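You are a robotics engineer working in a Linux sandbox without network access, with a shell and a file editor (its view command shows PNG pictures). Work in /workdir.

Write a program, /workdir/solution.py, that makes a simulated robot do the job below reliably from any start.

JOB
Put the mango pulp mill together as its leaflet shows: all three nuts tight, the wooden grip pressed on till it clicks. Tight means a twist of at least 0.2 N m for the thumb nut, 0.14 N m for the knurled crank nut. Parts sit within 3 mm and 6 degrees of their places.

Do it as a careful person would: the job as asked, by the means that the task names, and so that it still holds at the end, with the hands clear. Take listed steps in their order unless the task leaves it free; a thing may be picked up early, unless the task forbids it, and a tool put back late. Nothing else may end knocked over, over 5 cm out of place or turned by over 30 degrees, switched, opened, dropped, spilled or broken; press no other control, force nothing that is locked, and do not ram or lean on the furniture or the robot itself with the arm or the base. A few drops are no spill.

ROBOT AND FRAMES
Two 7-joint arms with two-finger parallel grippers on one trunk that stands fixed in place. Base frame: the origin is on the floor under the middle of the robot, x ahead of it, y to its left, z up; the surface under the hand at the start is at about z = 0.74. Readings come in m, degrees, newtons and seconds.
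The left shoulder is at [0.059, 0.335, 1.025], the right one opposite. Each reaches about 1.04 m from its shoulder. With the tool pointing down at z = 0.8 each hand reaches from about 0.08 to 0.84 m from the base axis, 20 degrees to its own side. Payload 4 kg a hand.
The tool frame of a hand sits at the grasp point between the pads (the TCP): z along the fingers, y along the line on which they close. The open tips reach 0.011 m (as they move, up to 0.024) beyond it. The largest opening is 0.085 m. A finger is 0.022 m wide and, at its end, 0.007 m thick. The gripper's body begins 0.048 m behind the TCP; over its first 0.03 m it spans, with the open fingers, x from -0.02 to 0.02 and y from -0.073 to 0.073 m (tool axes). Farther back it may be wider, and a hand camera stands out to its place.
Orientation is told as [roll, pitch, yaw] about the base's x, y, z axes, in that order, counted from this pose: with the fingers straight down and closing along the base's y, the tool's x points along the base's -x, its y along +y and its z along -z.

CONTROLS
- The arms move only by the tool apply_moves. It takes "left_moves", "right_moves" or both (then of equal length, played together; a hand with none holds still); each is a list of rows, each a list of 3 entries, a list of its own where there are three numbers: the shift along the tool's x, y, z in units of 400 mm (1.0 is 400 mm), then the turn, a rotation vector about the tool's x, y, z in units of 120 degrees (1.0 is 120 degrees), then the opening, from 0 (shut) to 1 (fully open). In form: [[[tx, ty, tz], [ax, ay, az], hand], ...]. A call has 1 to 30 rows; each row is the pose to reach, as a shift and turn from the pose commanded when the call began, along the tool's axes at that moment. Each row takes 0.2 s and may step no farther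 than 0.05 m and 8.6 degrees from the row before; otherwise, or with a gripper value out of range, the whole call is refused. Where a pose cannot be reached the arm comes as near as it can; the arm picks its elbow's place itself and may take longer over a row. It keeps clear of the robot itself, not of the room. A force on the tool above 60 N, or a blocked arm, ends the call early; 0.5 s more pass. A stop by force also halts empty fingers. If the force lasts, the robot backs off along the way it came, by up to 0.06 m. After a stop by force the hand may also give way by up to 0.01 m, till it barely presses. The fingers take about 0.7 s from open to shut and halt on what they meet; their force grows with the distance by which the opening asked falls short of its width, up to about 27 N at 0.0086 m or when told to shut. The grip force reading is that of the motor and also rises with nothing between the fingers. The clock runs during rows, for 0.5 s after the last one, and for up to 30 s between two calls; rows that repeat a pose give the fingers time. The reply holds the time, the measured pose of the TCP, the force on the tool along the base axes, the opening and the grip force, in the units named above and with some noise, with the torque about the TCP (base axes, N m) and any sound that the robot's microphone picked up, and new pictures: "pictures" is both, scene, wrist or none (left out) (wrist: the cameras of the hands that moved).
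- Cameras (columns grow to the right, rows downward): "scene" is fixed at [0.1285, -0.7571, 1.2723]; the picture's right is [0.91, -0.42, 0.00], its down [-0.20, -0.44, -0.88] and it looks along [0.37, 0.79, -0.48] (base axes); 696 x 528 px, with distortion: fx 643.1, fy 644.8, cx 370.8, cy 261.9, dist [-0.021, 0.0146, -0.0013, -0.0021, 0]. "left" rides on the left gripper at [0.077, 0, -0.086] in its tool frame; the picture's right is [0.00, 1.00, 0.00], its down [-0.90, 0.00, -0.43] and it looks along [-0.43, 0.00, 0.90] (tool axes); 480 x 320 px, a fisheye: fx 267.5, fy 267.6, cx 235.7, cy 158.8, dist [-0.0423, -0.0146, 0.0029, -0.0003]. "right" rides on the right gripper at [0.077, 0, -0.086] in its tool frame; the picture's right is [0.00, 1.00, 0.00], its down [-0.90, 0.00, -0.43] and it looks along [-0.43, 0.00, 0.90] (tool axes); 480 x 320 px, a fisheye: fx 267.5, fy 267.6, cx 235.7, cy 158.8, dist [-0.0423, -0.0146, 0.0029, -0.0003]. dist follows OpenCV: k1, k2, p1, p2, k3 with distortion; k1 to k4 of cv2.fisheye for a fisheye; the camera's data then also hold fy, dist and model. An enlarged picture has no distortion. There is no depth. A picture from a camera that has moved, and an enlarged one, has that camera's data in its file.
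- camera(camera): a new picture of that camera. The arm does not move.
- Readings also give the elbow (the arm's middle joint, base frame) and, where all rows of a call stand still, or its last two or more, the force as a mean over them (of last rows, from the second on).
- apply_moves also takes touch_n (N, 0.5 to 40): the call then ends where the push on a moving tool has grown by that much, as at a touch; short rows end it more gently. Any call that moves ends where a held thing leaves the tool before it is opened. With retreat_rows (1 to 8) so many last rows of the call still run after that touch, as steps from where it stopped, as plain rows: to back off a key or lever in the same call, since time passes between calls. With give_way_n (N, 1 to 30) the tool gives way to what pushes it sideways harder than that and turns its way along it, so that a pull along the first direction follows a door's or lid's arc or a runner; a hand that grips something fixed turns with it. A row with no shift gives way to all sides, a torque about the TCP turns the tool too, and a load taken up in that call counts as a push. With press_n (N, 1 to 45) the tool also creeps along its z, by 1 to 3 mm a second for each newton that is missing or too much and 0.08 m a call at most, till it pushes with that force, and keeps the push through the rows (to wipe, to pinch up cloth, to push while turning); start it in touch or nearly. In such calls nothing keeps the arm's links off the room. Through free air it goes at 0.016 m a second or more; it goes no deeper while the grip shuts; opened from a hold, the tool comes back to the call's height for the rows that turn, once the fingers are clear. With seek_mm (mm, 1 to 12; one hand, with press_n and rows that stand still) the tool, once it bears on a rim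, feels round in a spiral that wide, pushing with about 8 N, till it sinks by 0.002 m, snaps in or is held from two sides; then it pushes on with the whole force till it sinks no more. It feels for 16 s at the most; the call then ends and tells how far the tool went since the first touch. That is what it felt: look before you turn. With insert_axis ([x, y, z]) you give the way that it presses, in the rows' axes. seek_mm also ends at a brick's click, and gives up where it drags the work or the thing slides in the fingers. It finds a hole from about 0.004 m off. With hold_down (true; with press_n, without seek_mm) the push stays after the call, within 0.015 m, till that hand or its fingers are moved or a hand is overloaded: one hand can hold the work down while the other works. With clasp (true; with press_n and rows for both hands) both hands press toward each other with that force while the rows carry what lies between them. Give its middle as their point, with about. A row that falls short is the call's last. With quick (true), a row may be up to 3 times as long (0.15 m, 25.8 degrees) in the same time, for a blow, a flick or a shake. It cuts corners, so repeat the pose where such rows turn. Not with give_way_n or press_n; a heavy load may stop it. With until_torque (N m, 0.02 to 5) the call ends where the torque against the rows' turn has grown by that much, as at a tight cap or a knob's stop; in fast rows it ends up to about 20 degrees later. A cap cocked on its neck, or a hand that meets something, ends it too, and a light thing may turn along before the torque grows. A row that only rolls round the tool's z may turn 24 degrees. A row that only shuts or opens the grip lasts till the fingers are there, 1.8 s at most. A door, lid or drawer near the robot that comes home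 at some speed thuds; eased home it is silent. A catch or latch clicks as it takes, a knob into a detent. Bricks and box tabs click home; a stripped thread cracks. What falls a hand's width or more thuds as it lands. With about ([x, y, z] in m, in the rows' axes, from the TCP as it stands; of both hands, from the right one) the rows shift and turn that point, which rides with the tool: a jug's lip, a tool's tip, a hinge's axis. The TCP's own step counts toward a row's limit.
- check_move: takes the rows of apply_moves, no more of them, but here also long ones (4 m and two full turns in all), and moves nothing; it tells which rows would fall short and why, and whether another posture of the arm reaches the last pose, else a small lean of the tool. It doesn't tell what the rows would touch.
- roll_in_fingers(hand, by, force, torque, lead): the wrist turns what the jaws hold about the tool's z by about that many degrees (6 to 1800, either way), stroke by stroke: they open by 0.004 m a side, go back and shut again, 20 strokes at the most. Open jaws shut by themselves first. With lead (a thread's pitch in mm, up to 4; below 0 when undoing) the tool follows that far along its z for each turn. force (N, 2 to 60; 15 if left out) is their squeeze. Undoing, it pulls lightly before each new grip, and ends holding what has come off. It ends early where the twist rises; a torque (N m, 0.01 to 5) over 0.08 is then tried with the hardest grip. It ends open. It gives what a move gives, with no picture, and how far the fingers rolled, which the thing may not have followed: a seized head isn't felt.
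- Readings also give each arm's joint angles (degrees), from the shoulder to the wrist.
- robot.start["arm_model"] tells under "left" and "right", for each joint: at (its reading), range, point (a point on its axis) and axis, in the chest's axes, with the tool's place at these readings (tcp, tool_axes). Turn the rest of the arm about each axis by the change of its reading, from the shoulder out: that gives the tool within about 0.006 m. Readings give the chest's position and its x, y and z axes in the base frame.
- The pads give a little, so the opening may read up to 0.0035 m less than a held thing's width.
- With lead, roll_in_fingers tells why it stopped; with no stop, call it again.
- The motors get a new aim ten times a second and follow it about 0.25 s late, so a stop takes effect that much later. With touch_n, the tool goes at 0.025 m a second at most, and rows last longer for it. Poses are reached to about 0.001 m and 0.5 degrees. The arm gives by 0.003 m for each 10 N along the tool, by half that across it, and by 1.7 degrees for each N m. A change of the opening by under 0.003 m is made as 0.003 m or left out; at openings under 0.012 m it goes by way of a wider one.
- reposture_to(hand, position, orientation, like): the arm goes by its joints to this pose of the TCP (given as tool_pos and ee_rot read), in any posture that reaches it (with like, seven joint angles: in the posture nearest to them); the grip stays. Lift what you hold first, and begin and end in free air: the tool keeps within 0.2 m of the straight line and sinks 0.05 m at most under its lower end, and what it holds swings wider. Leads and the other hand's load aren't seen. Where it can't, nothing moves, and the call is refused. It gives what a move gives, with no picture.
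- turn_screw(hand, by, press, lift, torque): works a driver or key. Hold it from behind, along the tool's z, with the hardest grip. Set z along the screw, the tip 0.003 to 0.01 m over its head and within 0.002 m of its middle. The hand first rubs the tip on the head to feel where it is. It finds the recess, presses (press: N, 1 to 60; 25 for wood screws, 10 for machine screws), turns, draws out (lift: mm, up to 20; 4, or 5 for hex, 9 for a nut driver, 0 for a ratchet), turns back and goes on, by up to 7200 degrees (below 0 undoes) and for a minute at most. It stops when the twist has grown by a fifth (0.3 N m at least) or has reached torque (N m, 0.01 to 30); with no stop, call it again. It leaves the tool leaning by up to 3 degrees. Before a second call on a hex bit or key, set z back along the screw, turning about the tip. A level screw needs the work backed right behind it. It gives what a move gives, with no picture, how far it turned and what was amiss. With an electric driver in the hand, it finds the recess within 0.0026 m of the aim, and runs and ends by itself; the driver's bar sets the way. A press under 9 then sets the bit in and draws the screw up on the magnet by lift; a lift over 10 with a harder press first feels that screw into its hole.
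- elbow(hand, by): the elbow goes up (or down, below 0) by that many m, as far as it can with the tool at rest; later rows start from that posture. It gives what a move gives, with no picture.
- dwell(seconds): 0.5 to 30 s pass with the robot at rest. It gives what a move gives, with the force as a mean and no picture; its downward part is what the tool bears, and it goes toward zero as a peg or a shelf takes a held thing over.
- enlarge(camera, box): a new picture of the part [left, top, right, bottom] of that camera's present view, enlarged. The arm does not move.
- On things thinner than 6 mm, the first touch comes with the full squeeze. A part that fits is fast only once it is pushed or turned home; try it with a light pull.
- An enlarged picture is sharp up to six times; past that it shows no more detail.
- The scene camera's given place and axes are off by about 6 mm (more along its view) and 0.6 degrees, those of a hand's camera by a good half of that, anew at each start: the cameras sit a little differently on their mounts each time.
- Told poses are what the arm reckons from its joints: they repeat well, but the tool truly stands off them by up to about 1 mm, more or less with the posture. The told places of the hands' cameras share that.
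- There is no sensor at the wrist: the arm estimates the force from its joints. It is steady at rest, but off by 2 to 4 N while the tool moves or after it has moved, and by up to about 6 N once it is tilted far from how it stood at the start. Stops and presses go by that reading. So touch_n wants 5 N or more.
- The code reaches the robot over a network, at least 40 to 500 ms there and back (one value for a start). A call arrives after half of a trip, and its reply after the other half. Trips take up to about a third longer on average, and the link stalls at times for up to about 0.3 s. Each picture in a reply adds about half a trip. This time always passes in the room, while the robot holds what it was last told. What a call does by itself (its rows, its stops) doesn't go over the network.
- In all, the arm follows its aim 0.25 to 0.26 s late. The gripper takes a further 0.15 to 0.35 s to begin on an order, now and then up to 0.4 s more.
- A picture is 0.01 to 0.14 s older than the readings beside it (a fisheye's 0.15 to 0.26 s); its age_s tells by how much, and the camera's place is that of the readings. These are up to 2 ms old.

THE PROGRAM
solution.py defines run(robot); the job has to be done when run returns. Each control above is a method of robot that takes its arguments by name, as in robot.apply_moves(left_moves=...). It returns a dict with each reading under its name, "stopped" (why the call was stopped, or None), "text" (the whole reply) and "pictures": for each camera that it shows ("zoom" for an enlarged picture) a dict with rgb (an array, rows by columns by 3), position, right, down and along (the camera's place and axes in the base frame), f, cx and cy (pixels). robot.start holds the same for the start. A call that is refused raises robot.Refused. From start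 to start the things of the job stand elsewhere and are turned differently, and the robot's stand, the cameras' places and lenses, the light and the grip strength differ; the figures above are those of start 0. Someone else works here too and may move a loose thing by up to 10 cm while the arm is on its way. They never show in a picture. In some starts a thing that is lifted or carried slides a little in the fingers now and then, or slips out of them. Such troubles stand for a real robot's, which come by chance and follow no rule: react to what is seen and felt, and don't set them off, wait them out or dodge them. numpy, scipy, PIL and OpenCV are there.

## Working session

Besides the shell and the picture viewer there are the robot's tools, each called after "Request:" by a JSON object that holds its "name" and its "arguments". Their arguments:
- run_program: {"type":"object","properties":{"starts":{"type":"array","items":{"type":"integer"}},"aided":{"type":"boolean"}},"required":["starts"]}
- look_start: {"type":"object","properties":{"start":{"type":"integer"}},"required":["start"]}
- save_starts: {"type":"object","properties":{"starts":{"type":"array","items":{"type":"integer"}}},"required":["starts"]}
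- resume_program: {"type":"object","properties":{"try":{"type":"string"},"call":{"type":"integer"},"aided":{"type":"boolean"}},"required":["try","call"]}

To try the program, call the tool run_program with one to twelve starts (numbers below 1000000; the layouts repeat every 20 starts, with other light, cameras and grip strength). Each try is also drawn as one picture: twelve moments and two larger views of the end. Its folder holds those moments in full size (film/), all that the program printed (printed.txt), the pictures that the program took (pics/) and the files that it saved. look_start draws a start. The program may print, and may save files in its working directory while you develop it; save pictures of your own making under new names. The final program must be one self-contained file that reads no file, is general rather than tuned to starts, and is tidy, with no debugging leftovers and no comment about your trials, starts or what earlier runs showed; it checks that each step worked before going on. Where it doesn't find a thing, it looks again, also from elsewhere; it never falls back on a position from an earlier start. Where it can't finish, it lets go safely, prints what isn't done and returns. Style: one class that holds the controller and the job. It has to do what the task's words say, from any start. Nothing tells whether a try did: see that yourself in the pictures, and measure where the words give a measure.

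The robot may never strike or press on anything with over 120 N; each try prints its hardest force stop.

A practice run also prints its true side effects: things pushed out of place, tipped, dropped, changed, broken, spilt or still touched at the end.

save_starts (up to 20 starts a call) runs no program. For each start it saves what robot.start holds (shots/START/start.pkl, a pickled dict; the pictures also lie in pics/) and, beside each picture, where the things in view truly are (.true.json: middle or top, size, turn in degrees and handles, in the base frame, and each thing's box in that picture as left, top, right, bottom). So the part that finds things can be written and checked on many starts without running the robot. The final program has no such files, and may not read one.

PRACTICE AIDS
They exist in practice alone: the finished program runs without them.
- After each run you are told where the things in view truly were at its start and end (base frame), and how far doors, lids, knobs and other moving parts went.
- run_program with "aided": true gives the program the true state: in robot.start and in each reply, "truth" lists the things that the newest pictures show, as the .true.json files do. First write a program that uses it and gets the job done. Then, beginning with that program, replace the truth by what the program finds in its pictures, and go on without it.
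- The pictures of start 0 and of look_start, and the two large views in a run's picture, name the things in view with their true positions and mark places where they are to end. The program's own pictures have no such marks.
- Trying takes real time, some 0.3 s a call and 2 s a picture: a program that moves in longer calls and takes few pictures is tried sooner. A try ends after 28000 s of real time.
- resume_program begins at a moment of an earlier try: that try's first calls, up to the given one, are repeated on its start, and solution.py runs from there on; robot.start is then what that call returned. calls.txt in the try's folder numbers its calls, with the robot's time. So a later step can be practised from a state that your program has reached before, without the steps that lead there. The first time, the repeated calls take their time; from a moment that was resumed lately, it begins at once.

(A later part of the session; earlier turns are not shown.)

```bash
cd /workdir; for f in dev/dbg.py dev/p.py dev/x1.py dev/x2.py dev/x3.py dev/x4.py dev/x5.py dev/x6.py dev/x7.py dev/t_spot.py dev/ld.py dev/refit.py mont.py; do echo "=== $f"; cat $f; done
```

```text
=== dev/dbg.py


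# ======== development only ========
import pickle, time
_LOG=open('log.txt','w'); _N=[0,0]; _JOB=[None]
def log(*a):
    _LOG.write(' '.join(str(np.round(x,2).tolist()) if isinstance(x,(np.ndarray,float)) else str(x) for x in a)+'\n'); _LOG.flush()
def ps(P):
    e=Rotation.from_matrix(P.R if P.R[2,2]>0 else P.R@FINGERS_DOWN).as_euler('xyz',degrees=True)
    return '(%.1f %.1f %.1f | %.1f %.1f %.1f)'%(*P.p,*e)
_call=MillJob.call
def _c(self,control,**k):
    _JOB[0]=self; r=_call(self,control,**k); _N[0]+=1
    if control in('enlarge','camera'): self.truth=r.get('truth'); return r
    if 'left_tool_pos' not in r: return r
    if r.get('truth'): self.truth=r['truth']
    for h in ([k['hand']] if 'hand' in k else [h for h in SIDE if h+'_moves' in k] or [RIGHT]):
        extra=[l for l in r['text'].split('\n') if not l.startswith(('clock','left_','right_','chest')) and 'joints allow a turn' not in l]
        extra=[l.replace('the force on the tool changed by as much as was asked; the commanded pose now lies on the row\'s line, as far along as the tool got','TOUCH') for l in extra]
        o={a:b for a,b in k.items() if a not in('left_moves','right_moves','pictures','hand')}
        log(f"  #{_N[0]} t{r['clock']:.0f} {h[0]} {control[:5]}",o or '',ps(self.tool(h)),'F',r[h+'_contact_force'],'Mz',r[h+'_moment'][2],'w %.1f'%self.width(h),'j7 %.0f'%r[h+'_joint angles'][6],*extra)
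    return r
MillJob.call=_c
_fit=fit_edges
def overlay(v,solids,pose,others):
    im=(255*(v.rgb/255)**.8).astype(np.uint8).copy(); rows=visible_edges(solids,pose,v.camera.p,[v.gripper,*others])
    for u in v.project(pose(rows[:,:3])): cv2.circle(im,tuple(int(round(a*16)) for a in np.clip(u,-999,999)),10,(255,0,255),-1,cv2.LINE_AA,4)
    return im
def fit_edges(views,solids,pose,spread,others=(),**k):
    r=_fit(views,solids,pose,spread,others,**k); _N[1]+=1
    name=next((p.name for p in globals().values() if isinstance(p,Part) and any(s is solids[0] for s in p.solids)),'?')
    log(f'  FIT{_N[1]} {name}',ps(r.pose),'d',r.pose.p-(k.get('prior') or pose).p,'sup %.2f n %d'%(r.support,r.count))
    im=overlay(views[-1],solids,r.pose,others); cv2.putText(im,f'{_N[1]} {name} {r.support:.2f}',(4,16),0,.55,(255,255,0),1,cv2.LINE_AA)
    cv2.imwrite(f'fit{_N[1]:03d}.jpg',im[:,:,::-1],[1,92])
    pickle.dump(dict(views=[(v.rgb.astype(np.uint8),v.f,v.centre,v.camera.p,v.camera.R,v.tool.p,v.tool.R,v.width) for v in views],name=name,pose=(r.pose.p,r.pose.R),start=(pose.p,pose.R),
        mounted=[(p.name,q.p,q.R) for p,q in _JOB[0].mounted],stand=_JOB[0].stand and (_JOB[0].stand.p,_JOB[0].stand.R)),open(f'fit{_N[1]:03d}.pkl','wb'))
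    return r
_vi=View.__init__
def _v(self,picture,camera,tool,opening): _vi(self,picture,camera,tool,opening); self.width=opening
View.__init__=_v
def shot(job,name,cam='scene',X=None,size=200):
    if X is None: p=job.call('camera',camera=cam)['pictures'][cam]
    else:
        c=job.scene; v=camera_pose(c).inv()(X); u=v[:2]/v[2]*c['f']+[c['cx'],c['cy']]; w=size/2/v[2]*c['f']; H,W=c['rgb'].shape[:2]
        p=job.call('enlarge',camera='scene',box=[int(max(0,u[0]-w*1.3)),int(max(0,u[1]-w)),int(min(W,u[0]+w*1.3)),int(min(H,u[1]+w))])['pictures']['zoom']
    cv2.imwrite(name+'.jpg',p['rgb'][:,:,::-1])
def truth(job,*names):
    for t in getattr(job,'truth',None) or []:
        if not names or any(n in t['name'] for n in names): log('  TRUE',t['name'],t['centre'],'yaw',t['yaw'],'tilt',t['tilt'],t['foot_top_z'])

def save_state(job,tag):
    d={k:v for k,v in job.__dict__.items() if k not in('robot','reading','truth')}
    class P(pickle.Pickler):
        def persistent_id(self,o):
            if isinstance(o,Part): return ('part',o.name)
            if isinstance(o,Pose): return ('pose',o.p.tolist(),o.R.tolist())
            if isinstance(o,np.ndarray) and o.ndim==3: return ('img',o.shape)
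    with open(f'state_{_N[0]:04d}_{tag}.pkl','wb') as f: P(f,2).dump((_N,d))
    log('STATE',_N[0],tag)
def load_state(robot,blob):
    import io,base64
    parts={p.name:p for p in globals().values() if isinstance(p,Part)}
    class U(pickle.Unpickler):
        def persistent_load(self,t):
            return parts[t[1]] if t[0]=='part' else Pose(t[1],t[2]) if t[0]=='pose' else np.zeros(t[1],np.uint8)
    n,d=U(io.BytesIO(base64.b64decode(blob))).load(); _N[:]=n
    j=MillJob.__new__(MillJob); j.__dict__.update(d); j.robot=robot; j.reading=robot.start; _JOB[0]=j
    return j

_init=MillJob.__init__
def _i(self,robot):
    _init(self,robot); self.scene=robot.start['pictures']['scene']; _JOB[0]=self
MillJob.__init__=_i
=== dev/p.py
def take(j,hand,part,yaw,grip_z,w,off=(0,0),roll=0,pose=None,squeeze=0):
    pose=pose or j.survey(hand,part)
    def G(pose):
        y=yaw if not part.period or part is PADDLE else pose.yaw+wrap(yaw-pose.yaw,180)
        T=Pose.tool(Pose.upright(pose.p,pose.yaw if part.period else y)([*off,grip_z]),y,0,roll)
        return T.nudged([0,0,-tip_reach(w),0,0,0])
    j.opening[hand]=min(85,w+20); up=part.height-grip_z+20
    j.travel(hand,G(pose).shifted(up*UP),1000)
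    pose=j.refine(hand,part,pose,5).pose; pose.p[2]=part.rest; pose=fit_edges([j.look_at(hand,[(part.solids,pose)],5)],part.solids,pose,[2,2,0,0,0,2*bool(part.period)]).pose; g=G(pose)
    j.settle(hand,g.shifted((up-15)*UP),1); j.move(hand,g,stride=5,touch_n=10); j.settle(hand,g)
    j.set_opening(hand,squeeze); held=j.tool(hand).inv()@pose; log('HELD',part.name,ps(held))
    j.move(hand,g.shifted(40*UP),stride=15,rest=3); j.held[hand]=(part,held); inhand(j,hand)
def inhand(j,hand):
    part,held=j.held[hand]; P=j.tool(hand)@held; v=j.look_at(hand,[(part.solids,P)],6)
    r=fit_edges([v],part.solids,P,[1.5,1.5,.1,.3,.3,2*bool(part.period)],pivot=held.inv()([0,0,15])); held=j.tool(hand).inv()@r.pose; j.held[hand]=(part,held); log('INHAND',ps(held))
def restand(j,hand):
    v=j.look_at(hand,[(STAND.solids,j.stand)],5); o=j.bodies(hand)[1:]
    j.stand.p[2]=740; j.stand=fit_edges([v],STAND.solids,slide_search(v,STAND.solids,j.stand,4,o),[3,3,0.1,0,0,2],o).pose
def put(j,hand,seat,yaw,hover,slow=12,over=2,keep=False,**k):
    part,held=j.held[hand]
    def G():
        P=j.stand@seat
        if not part.period: P=P.nudged([0,0,0,0,0,wrap(yaw-(P@held.inv()).yaw)])
        return P@held.inv()
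    j.travel(hand,G().shifted(max(hover,0)*UP),j.stand.p[2]+235+held.p[2])
    restand(j,hand); inhand(j,hand); part,held=j.held[hand]; g=G(); log('GOAL',ps(g))
    j.settle(hand,g.shifted(slow*UP)); j.move(hand,g.shifted(-over*UP),stride=1.2,touch_n=7,**k); log('END',j.tool(hand).p-g.p)
    return g
def release(j,hand,seat,more=10,up=60,part=None):
    part=part or j.held[hand][0]; j.set_opening(hand,j.width(hand)+more); j.held[hand]=None
    j.move(hand,j.tool(hand).shifted(up*UP),stride=15,rest=3)
    P=j.stand@seat; v=j.look_at(hand,[(part.solids,P)],6); o=j.bodies()
    r=fit_edges([v],part.solids,slide_search(v,part.solids,P,4,o),[3,3,3,2,2,5*bool(part.period)],o); rel=j.stand.inv()@r.pose; log('SEAT',part.name,ps(rel)); j.mounted.append((part,rel)); truth(j,part.name,'stand')
S=lambda z,x=0,yaw=0:Pose.upright((x,0,z),yaw)

def screw(j,hand,torque,n=6):
    for k in range(n):
        r=j.call('roll_in_fingers',hand=hand,by=1440,lead=1.0,torque=torque); truth(j,'nut')
        if r['stopped']: break
=== dev/x1.py
def take(j,hand,part,yaw,grip_z,w,off=(0,0),roll=0,pose=None,squeeze=0):
    pose=pose or j.survey(hand,part)
    def G(pose):
        y=yaw if not part.period or part is PADDLE else pose.yaw+wrap(yaw-pose.yaw,180)
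        T=Pose.tool(Pose.upright(pose.p,y)([*off,grip_z]),y,0,roll)
        return T.nudged([0,0,-tip_reach(w),0,0,0])
    j.opening[hand]=min(85,w+24); up=part.height-grip_z+20
    j.travel(hand,G(pose).shifted(up*UP),1000)
    pose=j.refine(hand,part,pose,5).pose; g=G(pose)
    j.settle(hand,g.shifted((up-15)*UP),1); j.move(hand,g,stride=5,touch_n=10); j.settle(hand,g)
    j.set_opening(hand,squeeze); held=j.tool(hand).inv()@pose; log('HELD',part.name,ps(held))
    j.move(hand,g.shifted(40*UP),stride=15,rest=3); j.held[hand]=(part,held); inhand(j,hand)
def inhand(j,hand):
    part,held=j.held[hand]; P=j.tool(hand)@held; v=j.look_at(hand,[(part.solids,P)],6)
    r=fit_edges([v],part.solids,P,[1.5,1.5,1,2,2,2*bool(part.period)],pivot=held.inv().p); held=j.tool(hand).inv()@r.pose; j.held[hand]=(part,held); log('INHAND',ps(held))
def restand(j,hand):
    v=j.look_at(hand,[(STAND.solids,j.stand)],5); o=j.bodies(hand)[1:]
    j.stand=fit_edges([v],STAND.solids,slide_search(v,STAND.solids,j.stand,4,o),[3,3,1.5,0,0,2],o).pose
def put(j,hand,seat,yaw,hover,slow=12,over=2,keep=False,**k):
    part,held=j.held[hand]
    def G():
        P=j.stand@seat
        if not part.period: P=P.nudged([0,0,0,0,0,wrap(yaw-(P@held.inv()).yaw)])
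        return P@held.inv()
    j.travel(hand,G().shifted(max(hover,0)*UP),j.stand.p[2]+215-held.inv().p[2]*0+held.p[2])
    restand(j,hand); inhand(j,hand); part,held=j.held[hand]; g=G(); log('GOAL',ps(g))
    j.settle(hand,g.shifted(slow*UP)); j.move(hand,g.shifted(-over*UP),stride=1.2,touch_n=7,**k); log('END',j.tool(hand).p-g.p)
    return g
def release(j,hand,seat,more=10,up=60):
    part,held=j.held[hand]; j.set_opening(hand,j.width(hand)+more); j.held[hand]=None
    j.move(hand,j.tool(hand).shifted(up*UP),stride=15,rest=3)
    P=j.stand@seat; v=j.look_at(hand,[(part.solids,P)],6); o=j.bodies()
    r=fit_edges([v],part.solids,slide_search(v,part.solids,P,4,o),[3,3,3,2,2,5*bool(part.period)],o); rel=j.stand.inv()@r.pose; log('SEAT',part.name,ps(rel)); j.mounted.append((part,rel)); truth(j)
def run(robot):
    j=MillJob(robot)
    j.calibrate(RIGHT); j.calibrate(LEFT); j.find_stand(); sy=j.stand.yaw; y=sy+45+90*np.round((45-sy-45)/90)
    S=lambda z:Pose.upright((0,0,z))
    take(j,LEFT,CUP,30,48,58); put(j,LEFT,S(CUP_SEAT),y,110); shot(j,'s_cup',X=j.stand([0,0,90])); release(j,LEFT,S(CUP_SEAT),5,130)
    take(j,LEFT,HOPPER,30,52,3,(0,-51.8),10); put(j,LEFT,S(HOPPER_SEAT),y,50); shot(j,'s_hop',X=j.stand([0,0,120])); release(j,LEFT,S(HOPPER_SEAT),16,90)
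    take(j,LEFT,SIEVE,30,5.5,20); put(j,LEFT,S(SIEVE_SEAT),y,60); release(j,LEFT,S(SIEVE_SEAT),12,90)
    take(j,LEFT,PADDLE,30,36,12); held=j.held[LEFT][1]; k=120*np.round((y-(j.stand@held.inv()).yaw)/120); seat=Pose.upright((0,0,PADDLE_SEAT),k)
    put(j,LEFT,seat,y,40,slow=20); release(j,LEFT,seat,16,70); shot(j,'s_pad',X=j.stand([0,0,140]))
    j.travel(LEFT,Pose.tool([400,350,1090],10),1090)
=== dev/x2.py
def run(robot):
    st=dict(robot.start); st['pictures']={c:robot.camera(camera=c)['pictures'][c] for c in('left','right','scene')}
    class R:
        start=st
        def __getattr__(s,n): return getattr(robot,n)
    _N[0]=112
    j=MillJob(R()); j.set_opening(LEFT,85); j.calibrate(LEFT); j.calibrate(RIGHT)
    j.stand=Pose.upright((505.4,-12.8,739.6),172.3-180)
    j.mounted=[(CUP,S(CUP_SEAT)),(HOPPER,S(HOPPER_SEAT)),(SIEVE,S(SIEVE_SEAT)),(PADDLE,S(PADDLE_SEAT,0,-60))]
    seat=S(PADDLE_SEAT+HUB_TOP)
    take(j,RIGHT,SLEEVE,-30,9,22); put(j,RIGHT,seat,-50,75,slow=62); release(j,RIGHT,seat,10,80); save_state(j,'sleeve')
    take(j,RIGHT,BRIDGE,-90,0,28); seat=S(POST_TOP,0,0); put(j,RIGHT,seat,0,45,slow=22); shot(j,'s_br',X=j.stand([0,0,170])); release(j,RIGHT,seat,10,70); save_state(j,'bridge')
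    take(j,RIGHT,THUMB_NUT,-30,3,26.3); seat=S(STUD_TOP,-POST_X); put(j,RIGHT,seat,-60,15,slow=4,over=6); save_state(j,'nut_on')
    shot(j,'s_nut',X=j.stand@seat and (j.stand@seat).p,size=80)
    r=j.call('roll_in_fingers',hand=RIGHT,by=360,lead=1.0,torque=0.25); print(r['text'])
    shot(j,'s_nut2',X=(j.stand@seat).p,size=80); truth(j,'nut','stand')
=== dev/x3.py
def run(robot):
    j=load_state(robot,STATE); seat=S(STUD_TOP,-POST_X); j.stand.p[2]=740
    j.call('dwell',seconds=0.5); truth(j,'thumb')
    for k in range(3):
        j.move(RIGHT,j.tool(RIGHT).shifted(-4*UP),stride=0.8,touch_n=7); r=j.call('dwell',seconds=0.5); 
        if j.force(RIGHT)[2]>3: break
    inhand(j,RIGHT)
    for k in range(4):
        r=j.call('roll_in_fingers',hand=RIGHT,by=720,lead=1.0,torque=0.26); print(r['stopped'],'|',r['text'].split('chest axes')[1].split('\n',1)[1], [k for k in r if not k.startswith(('left','right'))])
        shot(j,f's_nut{k}',X=(j.stand@seat).p,size=80); truth(j,'thumb','stand')
        if r['fingers rolled']<700: break
    save_state(j,'nut1')
=== dev/x4.py
def run(robot):
    j=load_state(robot,STATE); j.held[RIGHT]=None; j.opening[RIGHT]=40; j.mounted.append((THUMB_NUT,S(173,-POST_X))); j.mounted[5]=(BRIDGE,S(165))
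    take(j,RIGHT,THUMB_NUT,-30,3,26.3); seat=S(179.2,POST_X); put(j,RIGHT,seat,-60,25,slow=8,over=7)
    screw(j,RIGHT,0.3)
    j.opening[RIGHT]=40; release(j,RIGHT,S(173,POST_X),0,50); save_state(j,'nut2')
    take(j,RIGHT,CRANK,-90,1.5,22,off=(2,0)); save_state(j,'crank_held')
    held=j.held[RIGHT][1]; seat=S(180,0,120)
    j.travel(RIGHT,(j.stand@seat@held.inv()).shifted(45*UP),1020); restand(j,RIGHT)
    P=j.stand@j.mounted[3][1]; o=[b for b in j.bodies(RIGHT) if b[0] is not PADDLE.solids]
    v1=j.look_at(RIGHT,[(PADDLE.solids,P)],5); v2=j.look(RIGHT,P([[0,0,60],[0,0,86]]),10)
    P=fit_edges([v1],PADDLE.solids,P,[.5,.5,.5,1,1,5],o).pose
    P=fit_edges([v1,v2],PADDLE.solids,P,[.5,.5,.5,1,1,5],o).pose
    inhand(j,RIGHT); held=j.held[RIGHT][1]
    g=Pose.upright(P([0,0,SHOULDER]),P.yaw+180)@held.inv(); log('GOAL',ps(g)); j.g=g
    j.settle(RIGHT,g.shifted(24*UP)); save_state(j,'crank_over')
    j.move(RIGHT,g.shifted(-6*UP),stride=1.2,touch_n=7); log('END',j.tool(RIGHT).p-g.p); shot(j,'s_cr',X=j.stand([0,0,185]),size=90); truth(j,'crank','paddle')
    save_state(j,'crank_down')
=== dev/x5.py
def aim(j,hand,solids,P,o):
    v=j.look_at(hand,[(solids,P)],8)
    return fit_edges([v],solids,slide_search(v,solids,P,2.5,o),[1.5,1.5,0,0,0,0],o).pose
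def run(robot):
    j=load_state(robot,STATE)
    j.set_opening(RIGHT,36); j.held[RIGHT]=None; j.move(RIGHT,j.tool(RIGHT).shifted(50*UP),stride=15,rest=3)
    C=(j.stand@S(180,0,120)).nudged([0,0,0,0,9,0],pivot=(5,0,0)); v=j.look_at(RIGHT,[(CRANK.solids,C)],8); o=j.bodies()
    C=fit_edges([v],CRANK.solids,C,[1,1,1,2,6,4],o,reaches=(4,2.5,1.6,1,.6,.4)).pose; j.mounted.append((CRANK,j.stand.inv()@C)); psi=C.yaw
    take(j,RIGHT,CRANK_NUT,-30,3,22); held=j.held[RIGHT][1]
    G=lambda P:Pose.upright(P,-60-(held.inv()).yaw)@held.inv()
    j.travel(RIGHT,G(j.stand([0,0,222])),1010); inhand(j,RIGHT); held=j.held[RIGHT][1]
    P=aim(j,RIGHT,[stud(-10,0)],j.stand@S(200),j.bodies(RIGHT)); g=G(P.p); log('GOAL',ps(g))
    j.settle(RIGHT,g.shifted(3*UP)); j.move(RIGHT,g.shifted(-14*UP),stride=1.2,touch_n=7); log('END',j.tool(RIGHT).p-g.p); truth(j,'knurl')
    r=j.play(RIGHT,[j.tool(RIGHT)]*3,press_n=8,seek_mm=3); log('END',j.tool(RIGHT).p-g.p); truth(j,'knurl')
    save_state(j,'cnut_on')
    if j.tool(RIGHT).p[2]-g.p[2]>-2.5: return
    C=j.stand@S(180,0,psi-j.stand.yaw)
    F=Pose.tool(C([PIN_X-6,0,22.5]),psi+180,-75).nudged([0,0,-tip_reach(10),0,0,0]); out=polar(1,psi)
    j.opening[LEFT]=30
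    j.move(LEFT,Pose.tool([400,290,1090],psi+180))
    j.move(LEFT,Pose([*(F.p+130*out)[:2],1060],F.R)); j.move(LEFT,F.shifted(70*out),rest=3); log('JOINTS',np.array(j.reading['left_joint angles']),j.reading['left_elbow'])
    j.settle(LEFT,F.shifted(25*out),1); j.move(LEFT,F,stride=4,touch_n=8); j.set_opening(LEFT,11); shot(j,'s_fork',X=C.p,size=300); shot(j,'s_l',cam='left'); save_state(j,'fork')
    for k in range(5):
        r=j.call('roll_in_fingers',hand=RIGHT,by=900,lead=1.0,torque=0.22); truth(j,'knurl','mill crank','paddle'); log('LF',j.force(LEFT),ps(j.tool(LEFT)))
        shot(j,f's_n{k}',X=C.p,size=120)
        if r['stopped']: break
    j.set_opening(LEFT,30); j.move(LEFT,F.shifted(100*out),stride=15); j.move(LEFT,Pose([*(F.p+150*out)[:2],1080],F.R)); j.move(LEFT,Pose.tool([400,350,1090],psi+180))
    j.mounted[-1]=(CRANK,j.stand.inv()@C)
    release(j,RIGHT,S(189),0,50); save_state(j,'cnut_tight')
    take(j,RIGHT,GRIP,-30,14,26.5); held=j.held[RIGHT][1]
    G=lambda P:Pose.upright(P,psi-(held.inv()).yaw)@held.inv()
    j.travel(RIGHT,G(C([PIN_X,0,55])),1030); inhand(j,RIGHT); held=j.held[RIGHT][1]
    o=[b for b in j.bodies(RIGHT) if b[0] is not CRANK.solids]; v=j.look_at(RIGHT,[(CRANK.solids,C)],8)
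    C=fit_edges([v],CRANK.solids,slide_search(v,CRANK.solids,C,1,o,turns=np.arange(-8,8.1,1)),[1,1,.2,1,1,5],o).pose
    g=G(C([PIN_X,0,30])); log('GOAL',ps(g))
    j.settle(RIGHT,g.shifted(3*UP)); j.move(RIGHT,g.shifted(-27*UP),stride=1.2,touch_n=7); log('END',j.tool(RIGHT).p-g.p); truth(j,'grip','mill crank'); save_state(j,'grip_on')
    for f in (12,20,30,45):
        r=j.play(RIGHT,[j.tool(RIGHT)]*10,press_n=f); log('END',j.tool(RIGHT).p-g.p); truth(j,'grip','mill crank','paddle','sieve','hopper'); shot(j,f's_g{f}',X=C([30,0,10]),size=140)
        if 'click' in r['text']: print(r['text'],[k for k in r]); break
    j.set_opening(RIGHT,40); j.move(RIGHT,j.tool(RIGHT).shifted(60*UP),stride=15,rest=3);shot(j,f's_z',X=C([30,0,10]),size=140); j.call('dwell',seconds=1); truth(j)
=== dev/x6.py
def rel(j,tag):
    j.call('dwell',seconds=0.6); T={t['name']:t for t in j.truth}
    y=lambda n:T[n]['yaw'] if n in T else np.nan
    log('REL',tag,'crank',y('mill crank'),'paddle',y('mill paddle'),'nut',y('knurled crank nut'),'crank-paddle',wrap(y('mill crank')-y('mill paddle'),60),'nut-paddle',wrap(y('knurled crank nut')-y('mill paddle')),'Mz',j.reading['right_moment'][2],'LF',j.force(LEFT))
def turn(j,a,**k):
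    T=j.tool(RIGHT); n=int(abs(a)/1.5)+1
    return j.play(RIGHT,[Pose(T.p,Pose.upright((0,0,0),a*(i+1)/n).R@T.R) for i in range(n)],**k)
def run(robot):
    j=load_state(robot,STATE); _N[0]=313; rel(j,'start')
    j.set_opening(LEFT,0); rel(j,'fork shut'); j.set_opening(RIGHT,0); rel(j,'gripped')
    for k in range(5): turn(j,3); rel(j,'ccw')
    for k in range(8):
        turn(j,-3); rel(j,'cw')
=== dev/x7.py
def rel(j,tag):
    j.call('dwell',seconds=0.6); T={t['name']:t for t in j.truth}
    y=lambda n:T[n]['yaw'] if n in T else np.nan
    log('REL',tag,'crank',y('mill crank'),'paddle',y('mill paddle'),'nut',y('knurled crank nut'),'crank-paddle',wrap(y('mill crank')-y('mill paddle'),60),'nut-paddle',wrap(y('knurled crank nut')-y('mill paddle')),'Mz',j.reading['right_moment'][2],'LF',j.force(LEFT))
def turn(j,a,**k):
    T=j.tool(RIGHT); n=int(abs(a)/1.5)+1
    return j.play(RIGHT,[Pose(T.p,Pose.upright((0,0,0),a*(i+1)/n).R@T.R) for i in range(n)],**k)

def arc(j,hand,c,a,**k):
    T=j.tool(hand); n=int(abs(a)/1.0)+1; A=Pose(c)
    return j.play(hand,[A@Pose.upright((0,0,0),a*(i+1)/n)@A.inv()@T for i in range(n)],**k)
def run(robot):
    j=load_state(robot,STATE); _N[0]=313; j.held[RIGHT]=None; c=j.stand.p
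    r=j.call('roll_in_fingers',hand=RIGHT,by=120,lead=1.0,torque=0.3); rel(j,'0.3'); j.opening[RIGHT]=36
    j.move(RIGHT,j.tool(RIGHT).shifted(110*UP),stride=25)
    # blade pushed by the right hand while the left holds the pin
    j.set_opening(LEFT,0); rel(j,'fork shut')
    b=-81; B=Pose.tool(c+polar(27,b,135),b,32).nudged([0,0,-tip_reach(10),0,0,0]); j.opening[RIGHT]=14
    j.move(RIGHT,Pose(B([0,0,-150]),B.R)); j.move(RIGHT,B.nudged([0,0,-30,0,0,0]),stride=20,rest=2); j.settle(RIGHT,B.nudged([0,0,-30,0,0,0]),1); j.move(RIGHT,B,stride=3,touch_n=8); shot(j,'s_b',X=j.stand([0,0,170]),size=220); shot(j,'s_r',cam='right'); rel(j,'in')
    for k in range(6): arc(j,RIGHT,c,4); rel(j,'push'); log('RF',j.force(RIGHT))
    arc(j,RIGHT,c,-6); j.move(RIGHT,j.tool(RIGHT).nudged([0,0,-150,0,0,0]),stride=15); rel(j,'out')
    j.set_opening(LEFT,30); j.move(LEFT,j.tool(LEFT).shifted(polar(150,113)),stride=15); rel(j,'free')
    psi=[t['yaw'] for t in j.truth if t['name']=='mill crank'][0]
    j.opening[RIGHT]=24; G=Pose.tool(c+polar(50,psi,189+tip_reach(8)),psi-180); j.travel(RIGHT,G.shifted(30*UP),1050); j.settle(RIGHT,G.shifted(30*UP)); j.move(RIGHT,G.shifted(3*UP),stride=4,touch_n=8); j.set_opening(RIGHT,0); rel(j,'pin')
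    for F in (10,20,30):
        j.play(RIGHT,[j.tool(RIGHT)]*8,press_n=F); arc(j,RIGHT,c,-12,press_n=F); rel(j,f'pressed {F}'); truth(j,'sieve','hopper','stand')
=== dev/t_spot.py
from ld import *
import json,time
exec(open('/workdir/src/c_eyes.py').read())
for ci,(s,h) in enumerate([(s,h) for h in('left','right') for s in(0,9,12)]):
  for i in (0,4):
    d=pickle.load(open(f'../runs/006_start{s}/fing_{h}_{i}.pkl','rb')); m=Pose(d['tool'][0]*1e3,d['tool'][1]).inv()@camera_pose(d)
    r=fit_mount(d,m,{0:85.1,9:85.3,12:85.2}[s]); o=m.inv()@r.pose
    print(s,h,(o.p-FC[ci][:3]*1e3).round(2),(Rotation.from_matrix(o.R).as_rotvec()-FC[ci][3:]).round(4)*1e3,round(r.support,2))
NM={'pulp mill stand':STAND,'pulp cup':CUP,'mill hopper':HOPPER,'sieve disc':SIEVE,'mill paddle':PADDLE,'shaft sleeve':SLEEVE,'mill bridge':BRIDGE,'mill crank':CRANK,'thumb nut':THUMB_NUT,'knurled crank nut':CRANK_NUT,'crank grip':GRIP}
t0=time.time()
for s in range(20):
    st=pickle.load(open(f'../shots/{s}/start.pkl','rb')); out=f'{s}:'
    for h in('left','right'):
        p=st['pictures'][h]; K=np.array([[p['f'],0,p['cx']],[0,p['fy'],p['cy']],[0,0,1]]); K2=np.array([[280.,0,300],[0,280,200],[0,0,1]])
        m1,m2=cv2.fisheye.initUndistortRectifyMap(K,np.array(p['dist']),np.eye(3),K2,(600,400),cv2.CV_32F)
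        q=dict(rgb=cv2.remap(p['rgb'],m1,m2,cv2.INTER_CUBIC),f=280.,cx=300,cy=200); v=View(q,camera_pose(p),Pose(),85)
        T=json.load(open(f'../shots/{s}/pics/000_{h}.true.json'))['things']
        for nm,part in NM.items():
            if (h=='left')!=(part in(STAND,CUP,HOPPER,SIEVE,PADDLE)): continue
            C=[np.array(t['centre'][:2])*1e3 for t in T if t['name']==nm and t['box'][1]>3 and t['box'][0]>3 and t['box'][2]<477]
            if not C: continue
            pl=spot(v,part); ok=[min(np.linalg.norm(P.p[:2]-c) for c in C)<(32 if part is CRANK else 20) for _,P in pl]
            good=max([a for (a,_),o in zip(pl,ok) if o],default=0); bad=max([a for (a,_),o in zip(pl,ok) if not o],default=0)
            out+=f" {part.name[:2]+part.name[-1]}{'!' if bad>=good else ''} {good*100:.0f}/{bad*100:.0f}"
    print(out)
print(time.time()-t0)
=== dev/ld.py
import sys,pickle
exec(open('/workdir/src/a_geom.py').read()); exec(open('/workdir/src/b_parts.py').read())
FC=np.load('/workdir/dev/fcal.npy')
def view0(f,ci=None):
    d=pickle.load(open(f,'rb')); C=np.array([d['right'],d['down'],d['along']]).T; u,_,v=np.linalg.svd(C)
    cal=FC[ci if ci is not None else {'left':0,'right':3}[d['hand']]]
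    cam=Pose(np.array(d['position'])*1e3,u@v).nudged(np.r_[cal[:3]*1e3,np.degrees(cal[3:])])
    return View(d,cam,Pose(d['tool'][0]*1e3,d['tool'][1]),85)
def overlay(v,items,k=1,gam=.8,crop=None,others=()):
    im=cv2.resize((255*(v.rgb/255)**gam).astype(np.uint8),None,fx=k,fy=k,interpolation=cv2.INTER_CUBIC); allp=[]
    for n,(sol,pose) in enumerate(items):
        rows=visible_edges(sol,pose,v.camera.p,[v.gripper,*others,*[it for m,it in enumerate(items) if m!=n]])
        for u in (v.project(pose(rows[:,:3]))+.5)*k-.5:
            cv2.circle(im,tuple(int(round(a*16)) for a in u),14,[(255,0,255),(0,255,255),(255,255,0)][n%3],-1,cv2.LINE_AA,4); allp.append(u)
    if crop:
        a=np.array(allp); lo=np.maximum(a.min(0)-crop,0).astype(int); hi=(a.max(0)+crop).astype(int); im=im[lo[1]:hi[1],lo[0]:hi[0]]
    return im
def tile(ims,cols,out):
    rows=[]
    for k in range(0,len(ims),cols):
        h=max(i.shape[0] for i in ims[k:k+cols])
        rows.append(np.hstack([np.pad(i,((0,h-i.shape[0]),(0,2),(0,0))) for i in ims[k:k+cols]]))
    w=max(r.shape[1] for r in rows); cv2.imwrite(out,np.vstack([np.pad(r,((0,2),(0,w-r.shape[1]),(0,0))) for r in rows])[:,:,::-1])
=== dev/refit.py
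import sys,pickle,glob
exec(open('/workdir/dev/ld.py').read())
PARTS={p.name:p for p in list(globals().values()) if isinstance(p,Part)}
def load(f):
    d=pickle.load(open(f,'rb'))
    vs=[View(dict(rgb=v[0],f=v[1],cx=v[2][0],cy=v[2][1]),Pose(v[3],v[4]),Pose(v[5],v[6]),v[7]) for v in d['views']]
    st=d['stand'] and Pose(*d['stand'])
    others=[(STAND.solids,st)]+[(PARTS[n].solids,st@Pose(p,R)) for n,p,R in d['mounted']] if st else []
    return vs,PARTS.get(d['name']),Pose(*d['start']),Pose(*d['pose']),others
def ps(P):
    e=Rotation.from_matrix(P.R if P.R[2,2]>0 else P.R@FINGERS_DOWN).as_euler('xyz',degrees=True)
    return '(%.1f %.1f %.1f | %.1f %.1f %.1f)'%(*P.p,*e)
=== mont.py
import sys
from PIL import Image
def mont(files,out,cols,scale=1):
    ims=[Image.open(f).convert('RGB') if isinstance(f,str) else Image.fromarray(f) for f in files]
    ims=[i.resize((int(i.width*scale),int(i.height*scale)),Image.LANCZOS) for i in ims]
    w=max(i.width for i in ims);h=max(i.height for i in ims)
    rows=(len(ims)+cols-1)//cols
    M=Image.new('RGB',(w*cols,h*rows))
    for k,i in enumerate(ims): M.paste(i,((k%cols)*w,(k//cols)*h))
    M.save(out)
if __name__=='__main__':
    mont(sys.argv[4:],sys.argv[1],int(sys.argv[2]),float(sys.argv[3]))
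```

View /workdir/start0/pics/000_scene.png

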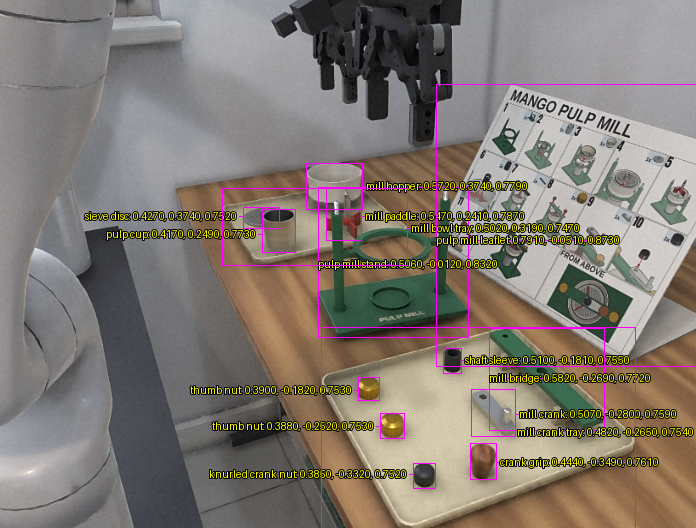

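```bash
cd /workdir; ls runs/014_start0 runs/014_start0/film v shots/0 shots/0/pics | head -150; nproc; free -g
```

```text
runs/014_start0:
calls.txt
film
film.png
fit032.jpg
fit032.pkl
fit033.jpg
fit033.pkl
fit034.jpg
fit034.pkl
fit035.jpg
fit035.pkl
fit036.jpg
fit036.pkl
fit037.jpg
fit037.pkl
fit038.jpg
fit038.pkl
fit039.jpg
fit039.pkl
fit040.jpg
fit040.pkl
fit041.jpg
fit041.pkl
fit042.jpg
fit042.pkl
fit043.jpg
fit043.pkl
fit044.jpg
fit044.pkl
fit045.jpg
fit045.pkl
log.txt
pics
printed.txt
s_fork.jpg
s_g12.jpg
s_g20.jpg
s_g30.jpg
s_g45.jpg
s_l.jpg
s_n0.jpg
s_n1.jpg
s_n2.jpg
s_z.jpg
solution.py
state_0299_cnut_on.pkl
state_0308_fork.pkl
state_0321_cnut_tight.pkl
state_0348_grip_on.pkl

runs/014_start0/film:
00_826s.png
01_884s.png
02_884s.png
03_968s.png
04_968s.png
05_1029s.png
06_1029s.png
07_1092s.png
08_1092s.png
09_1149s.png
10_1149s.png
11_1174s.png

shots/0:
pics
start.pkl

shots/0/pics:
000_left.json
000_left.png
000_left.true.json
000_right.json
000_right.png
000_right.true.json
000_scene.json
000_scene.png
000_scene.true.json

v:
a.png
b.png
c.png
2
               total        used        free      shared  buff/cache   available
Mem:               3           0           3           0           0           3
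Swap:              0           0           0
```

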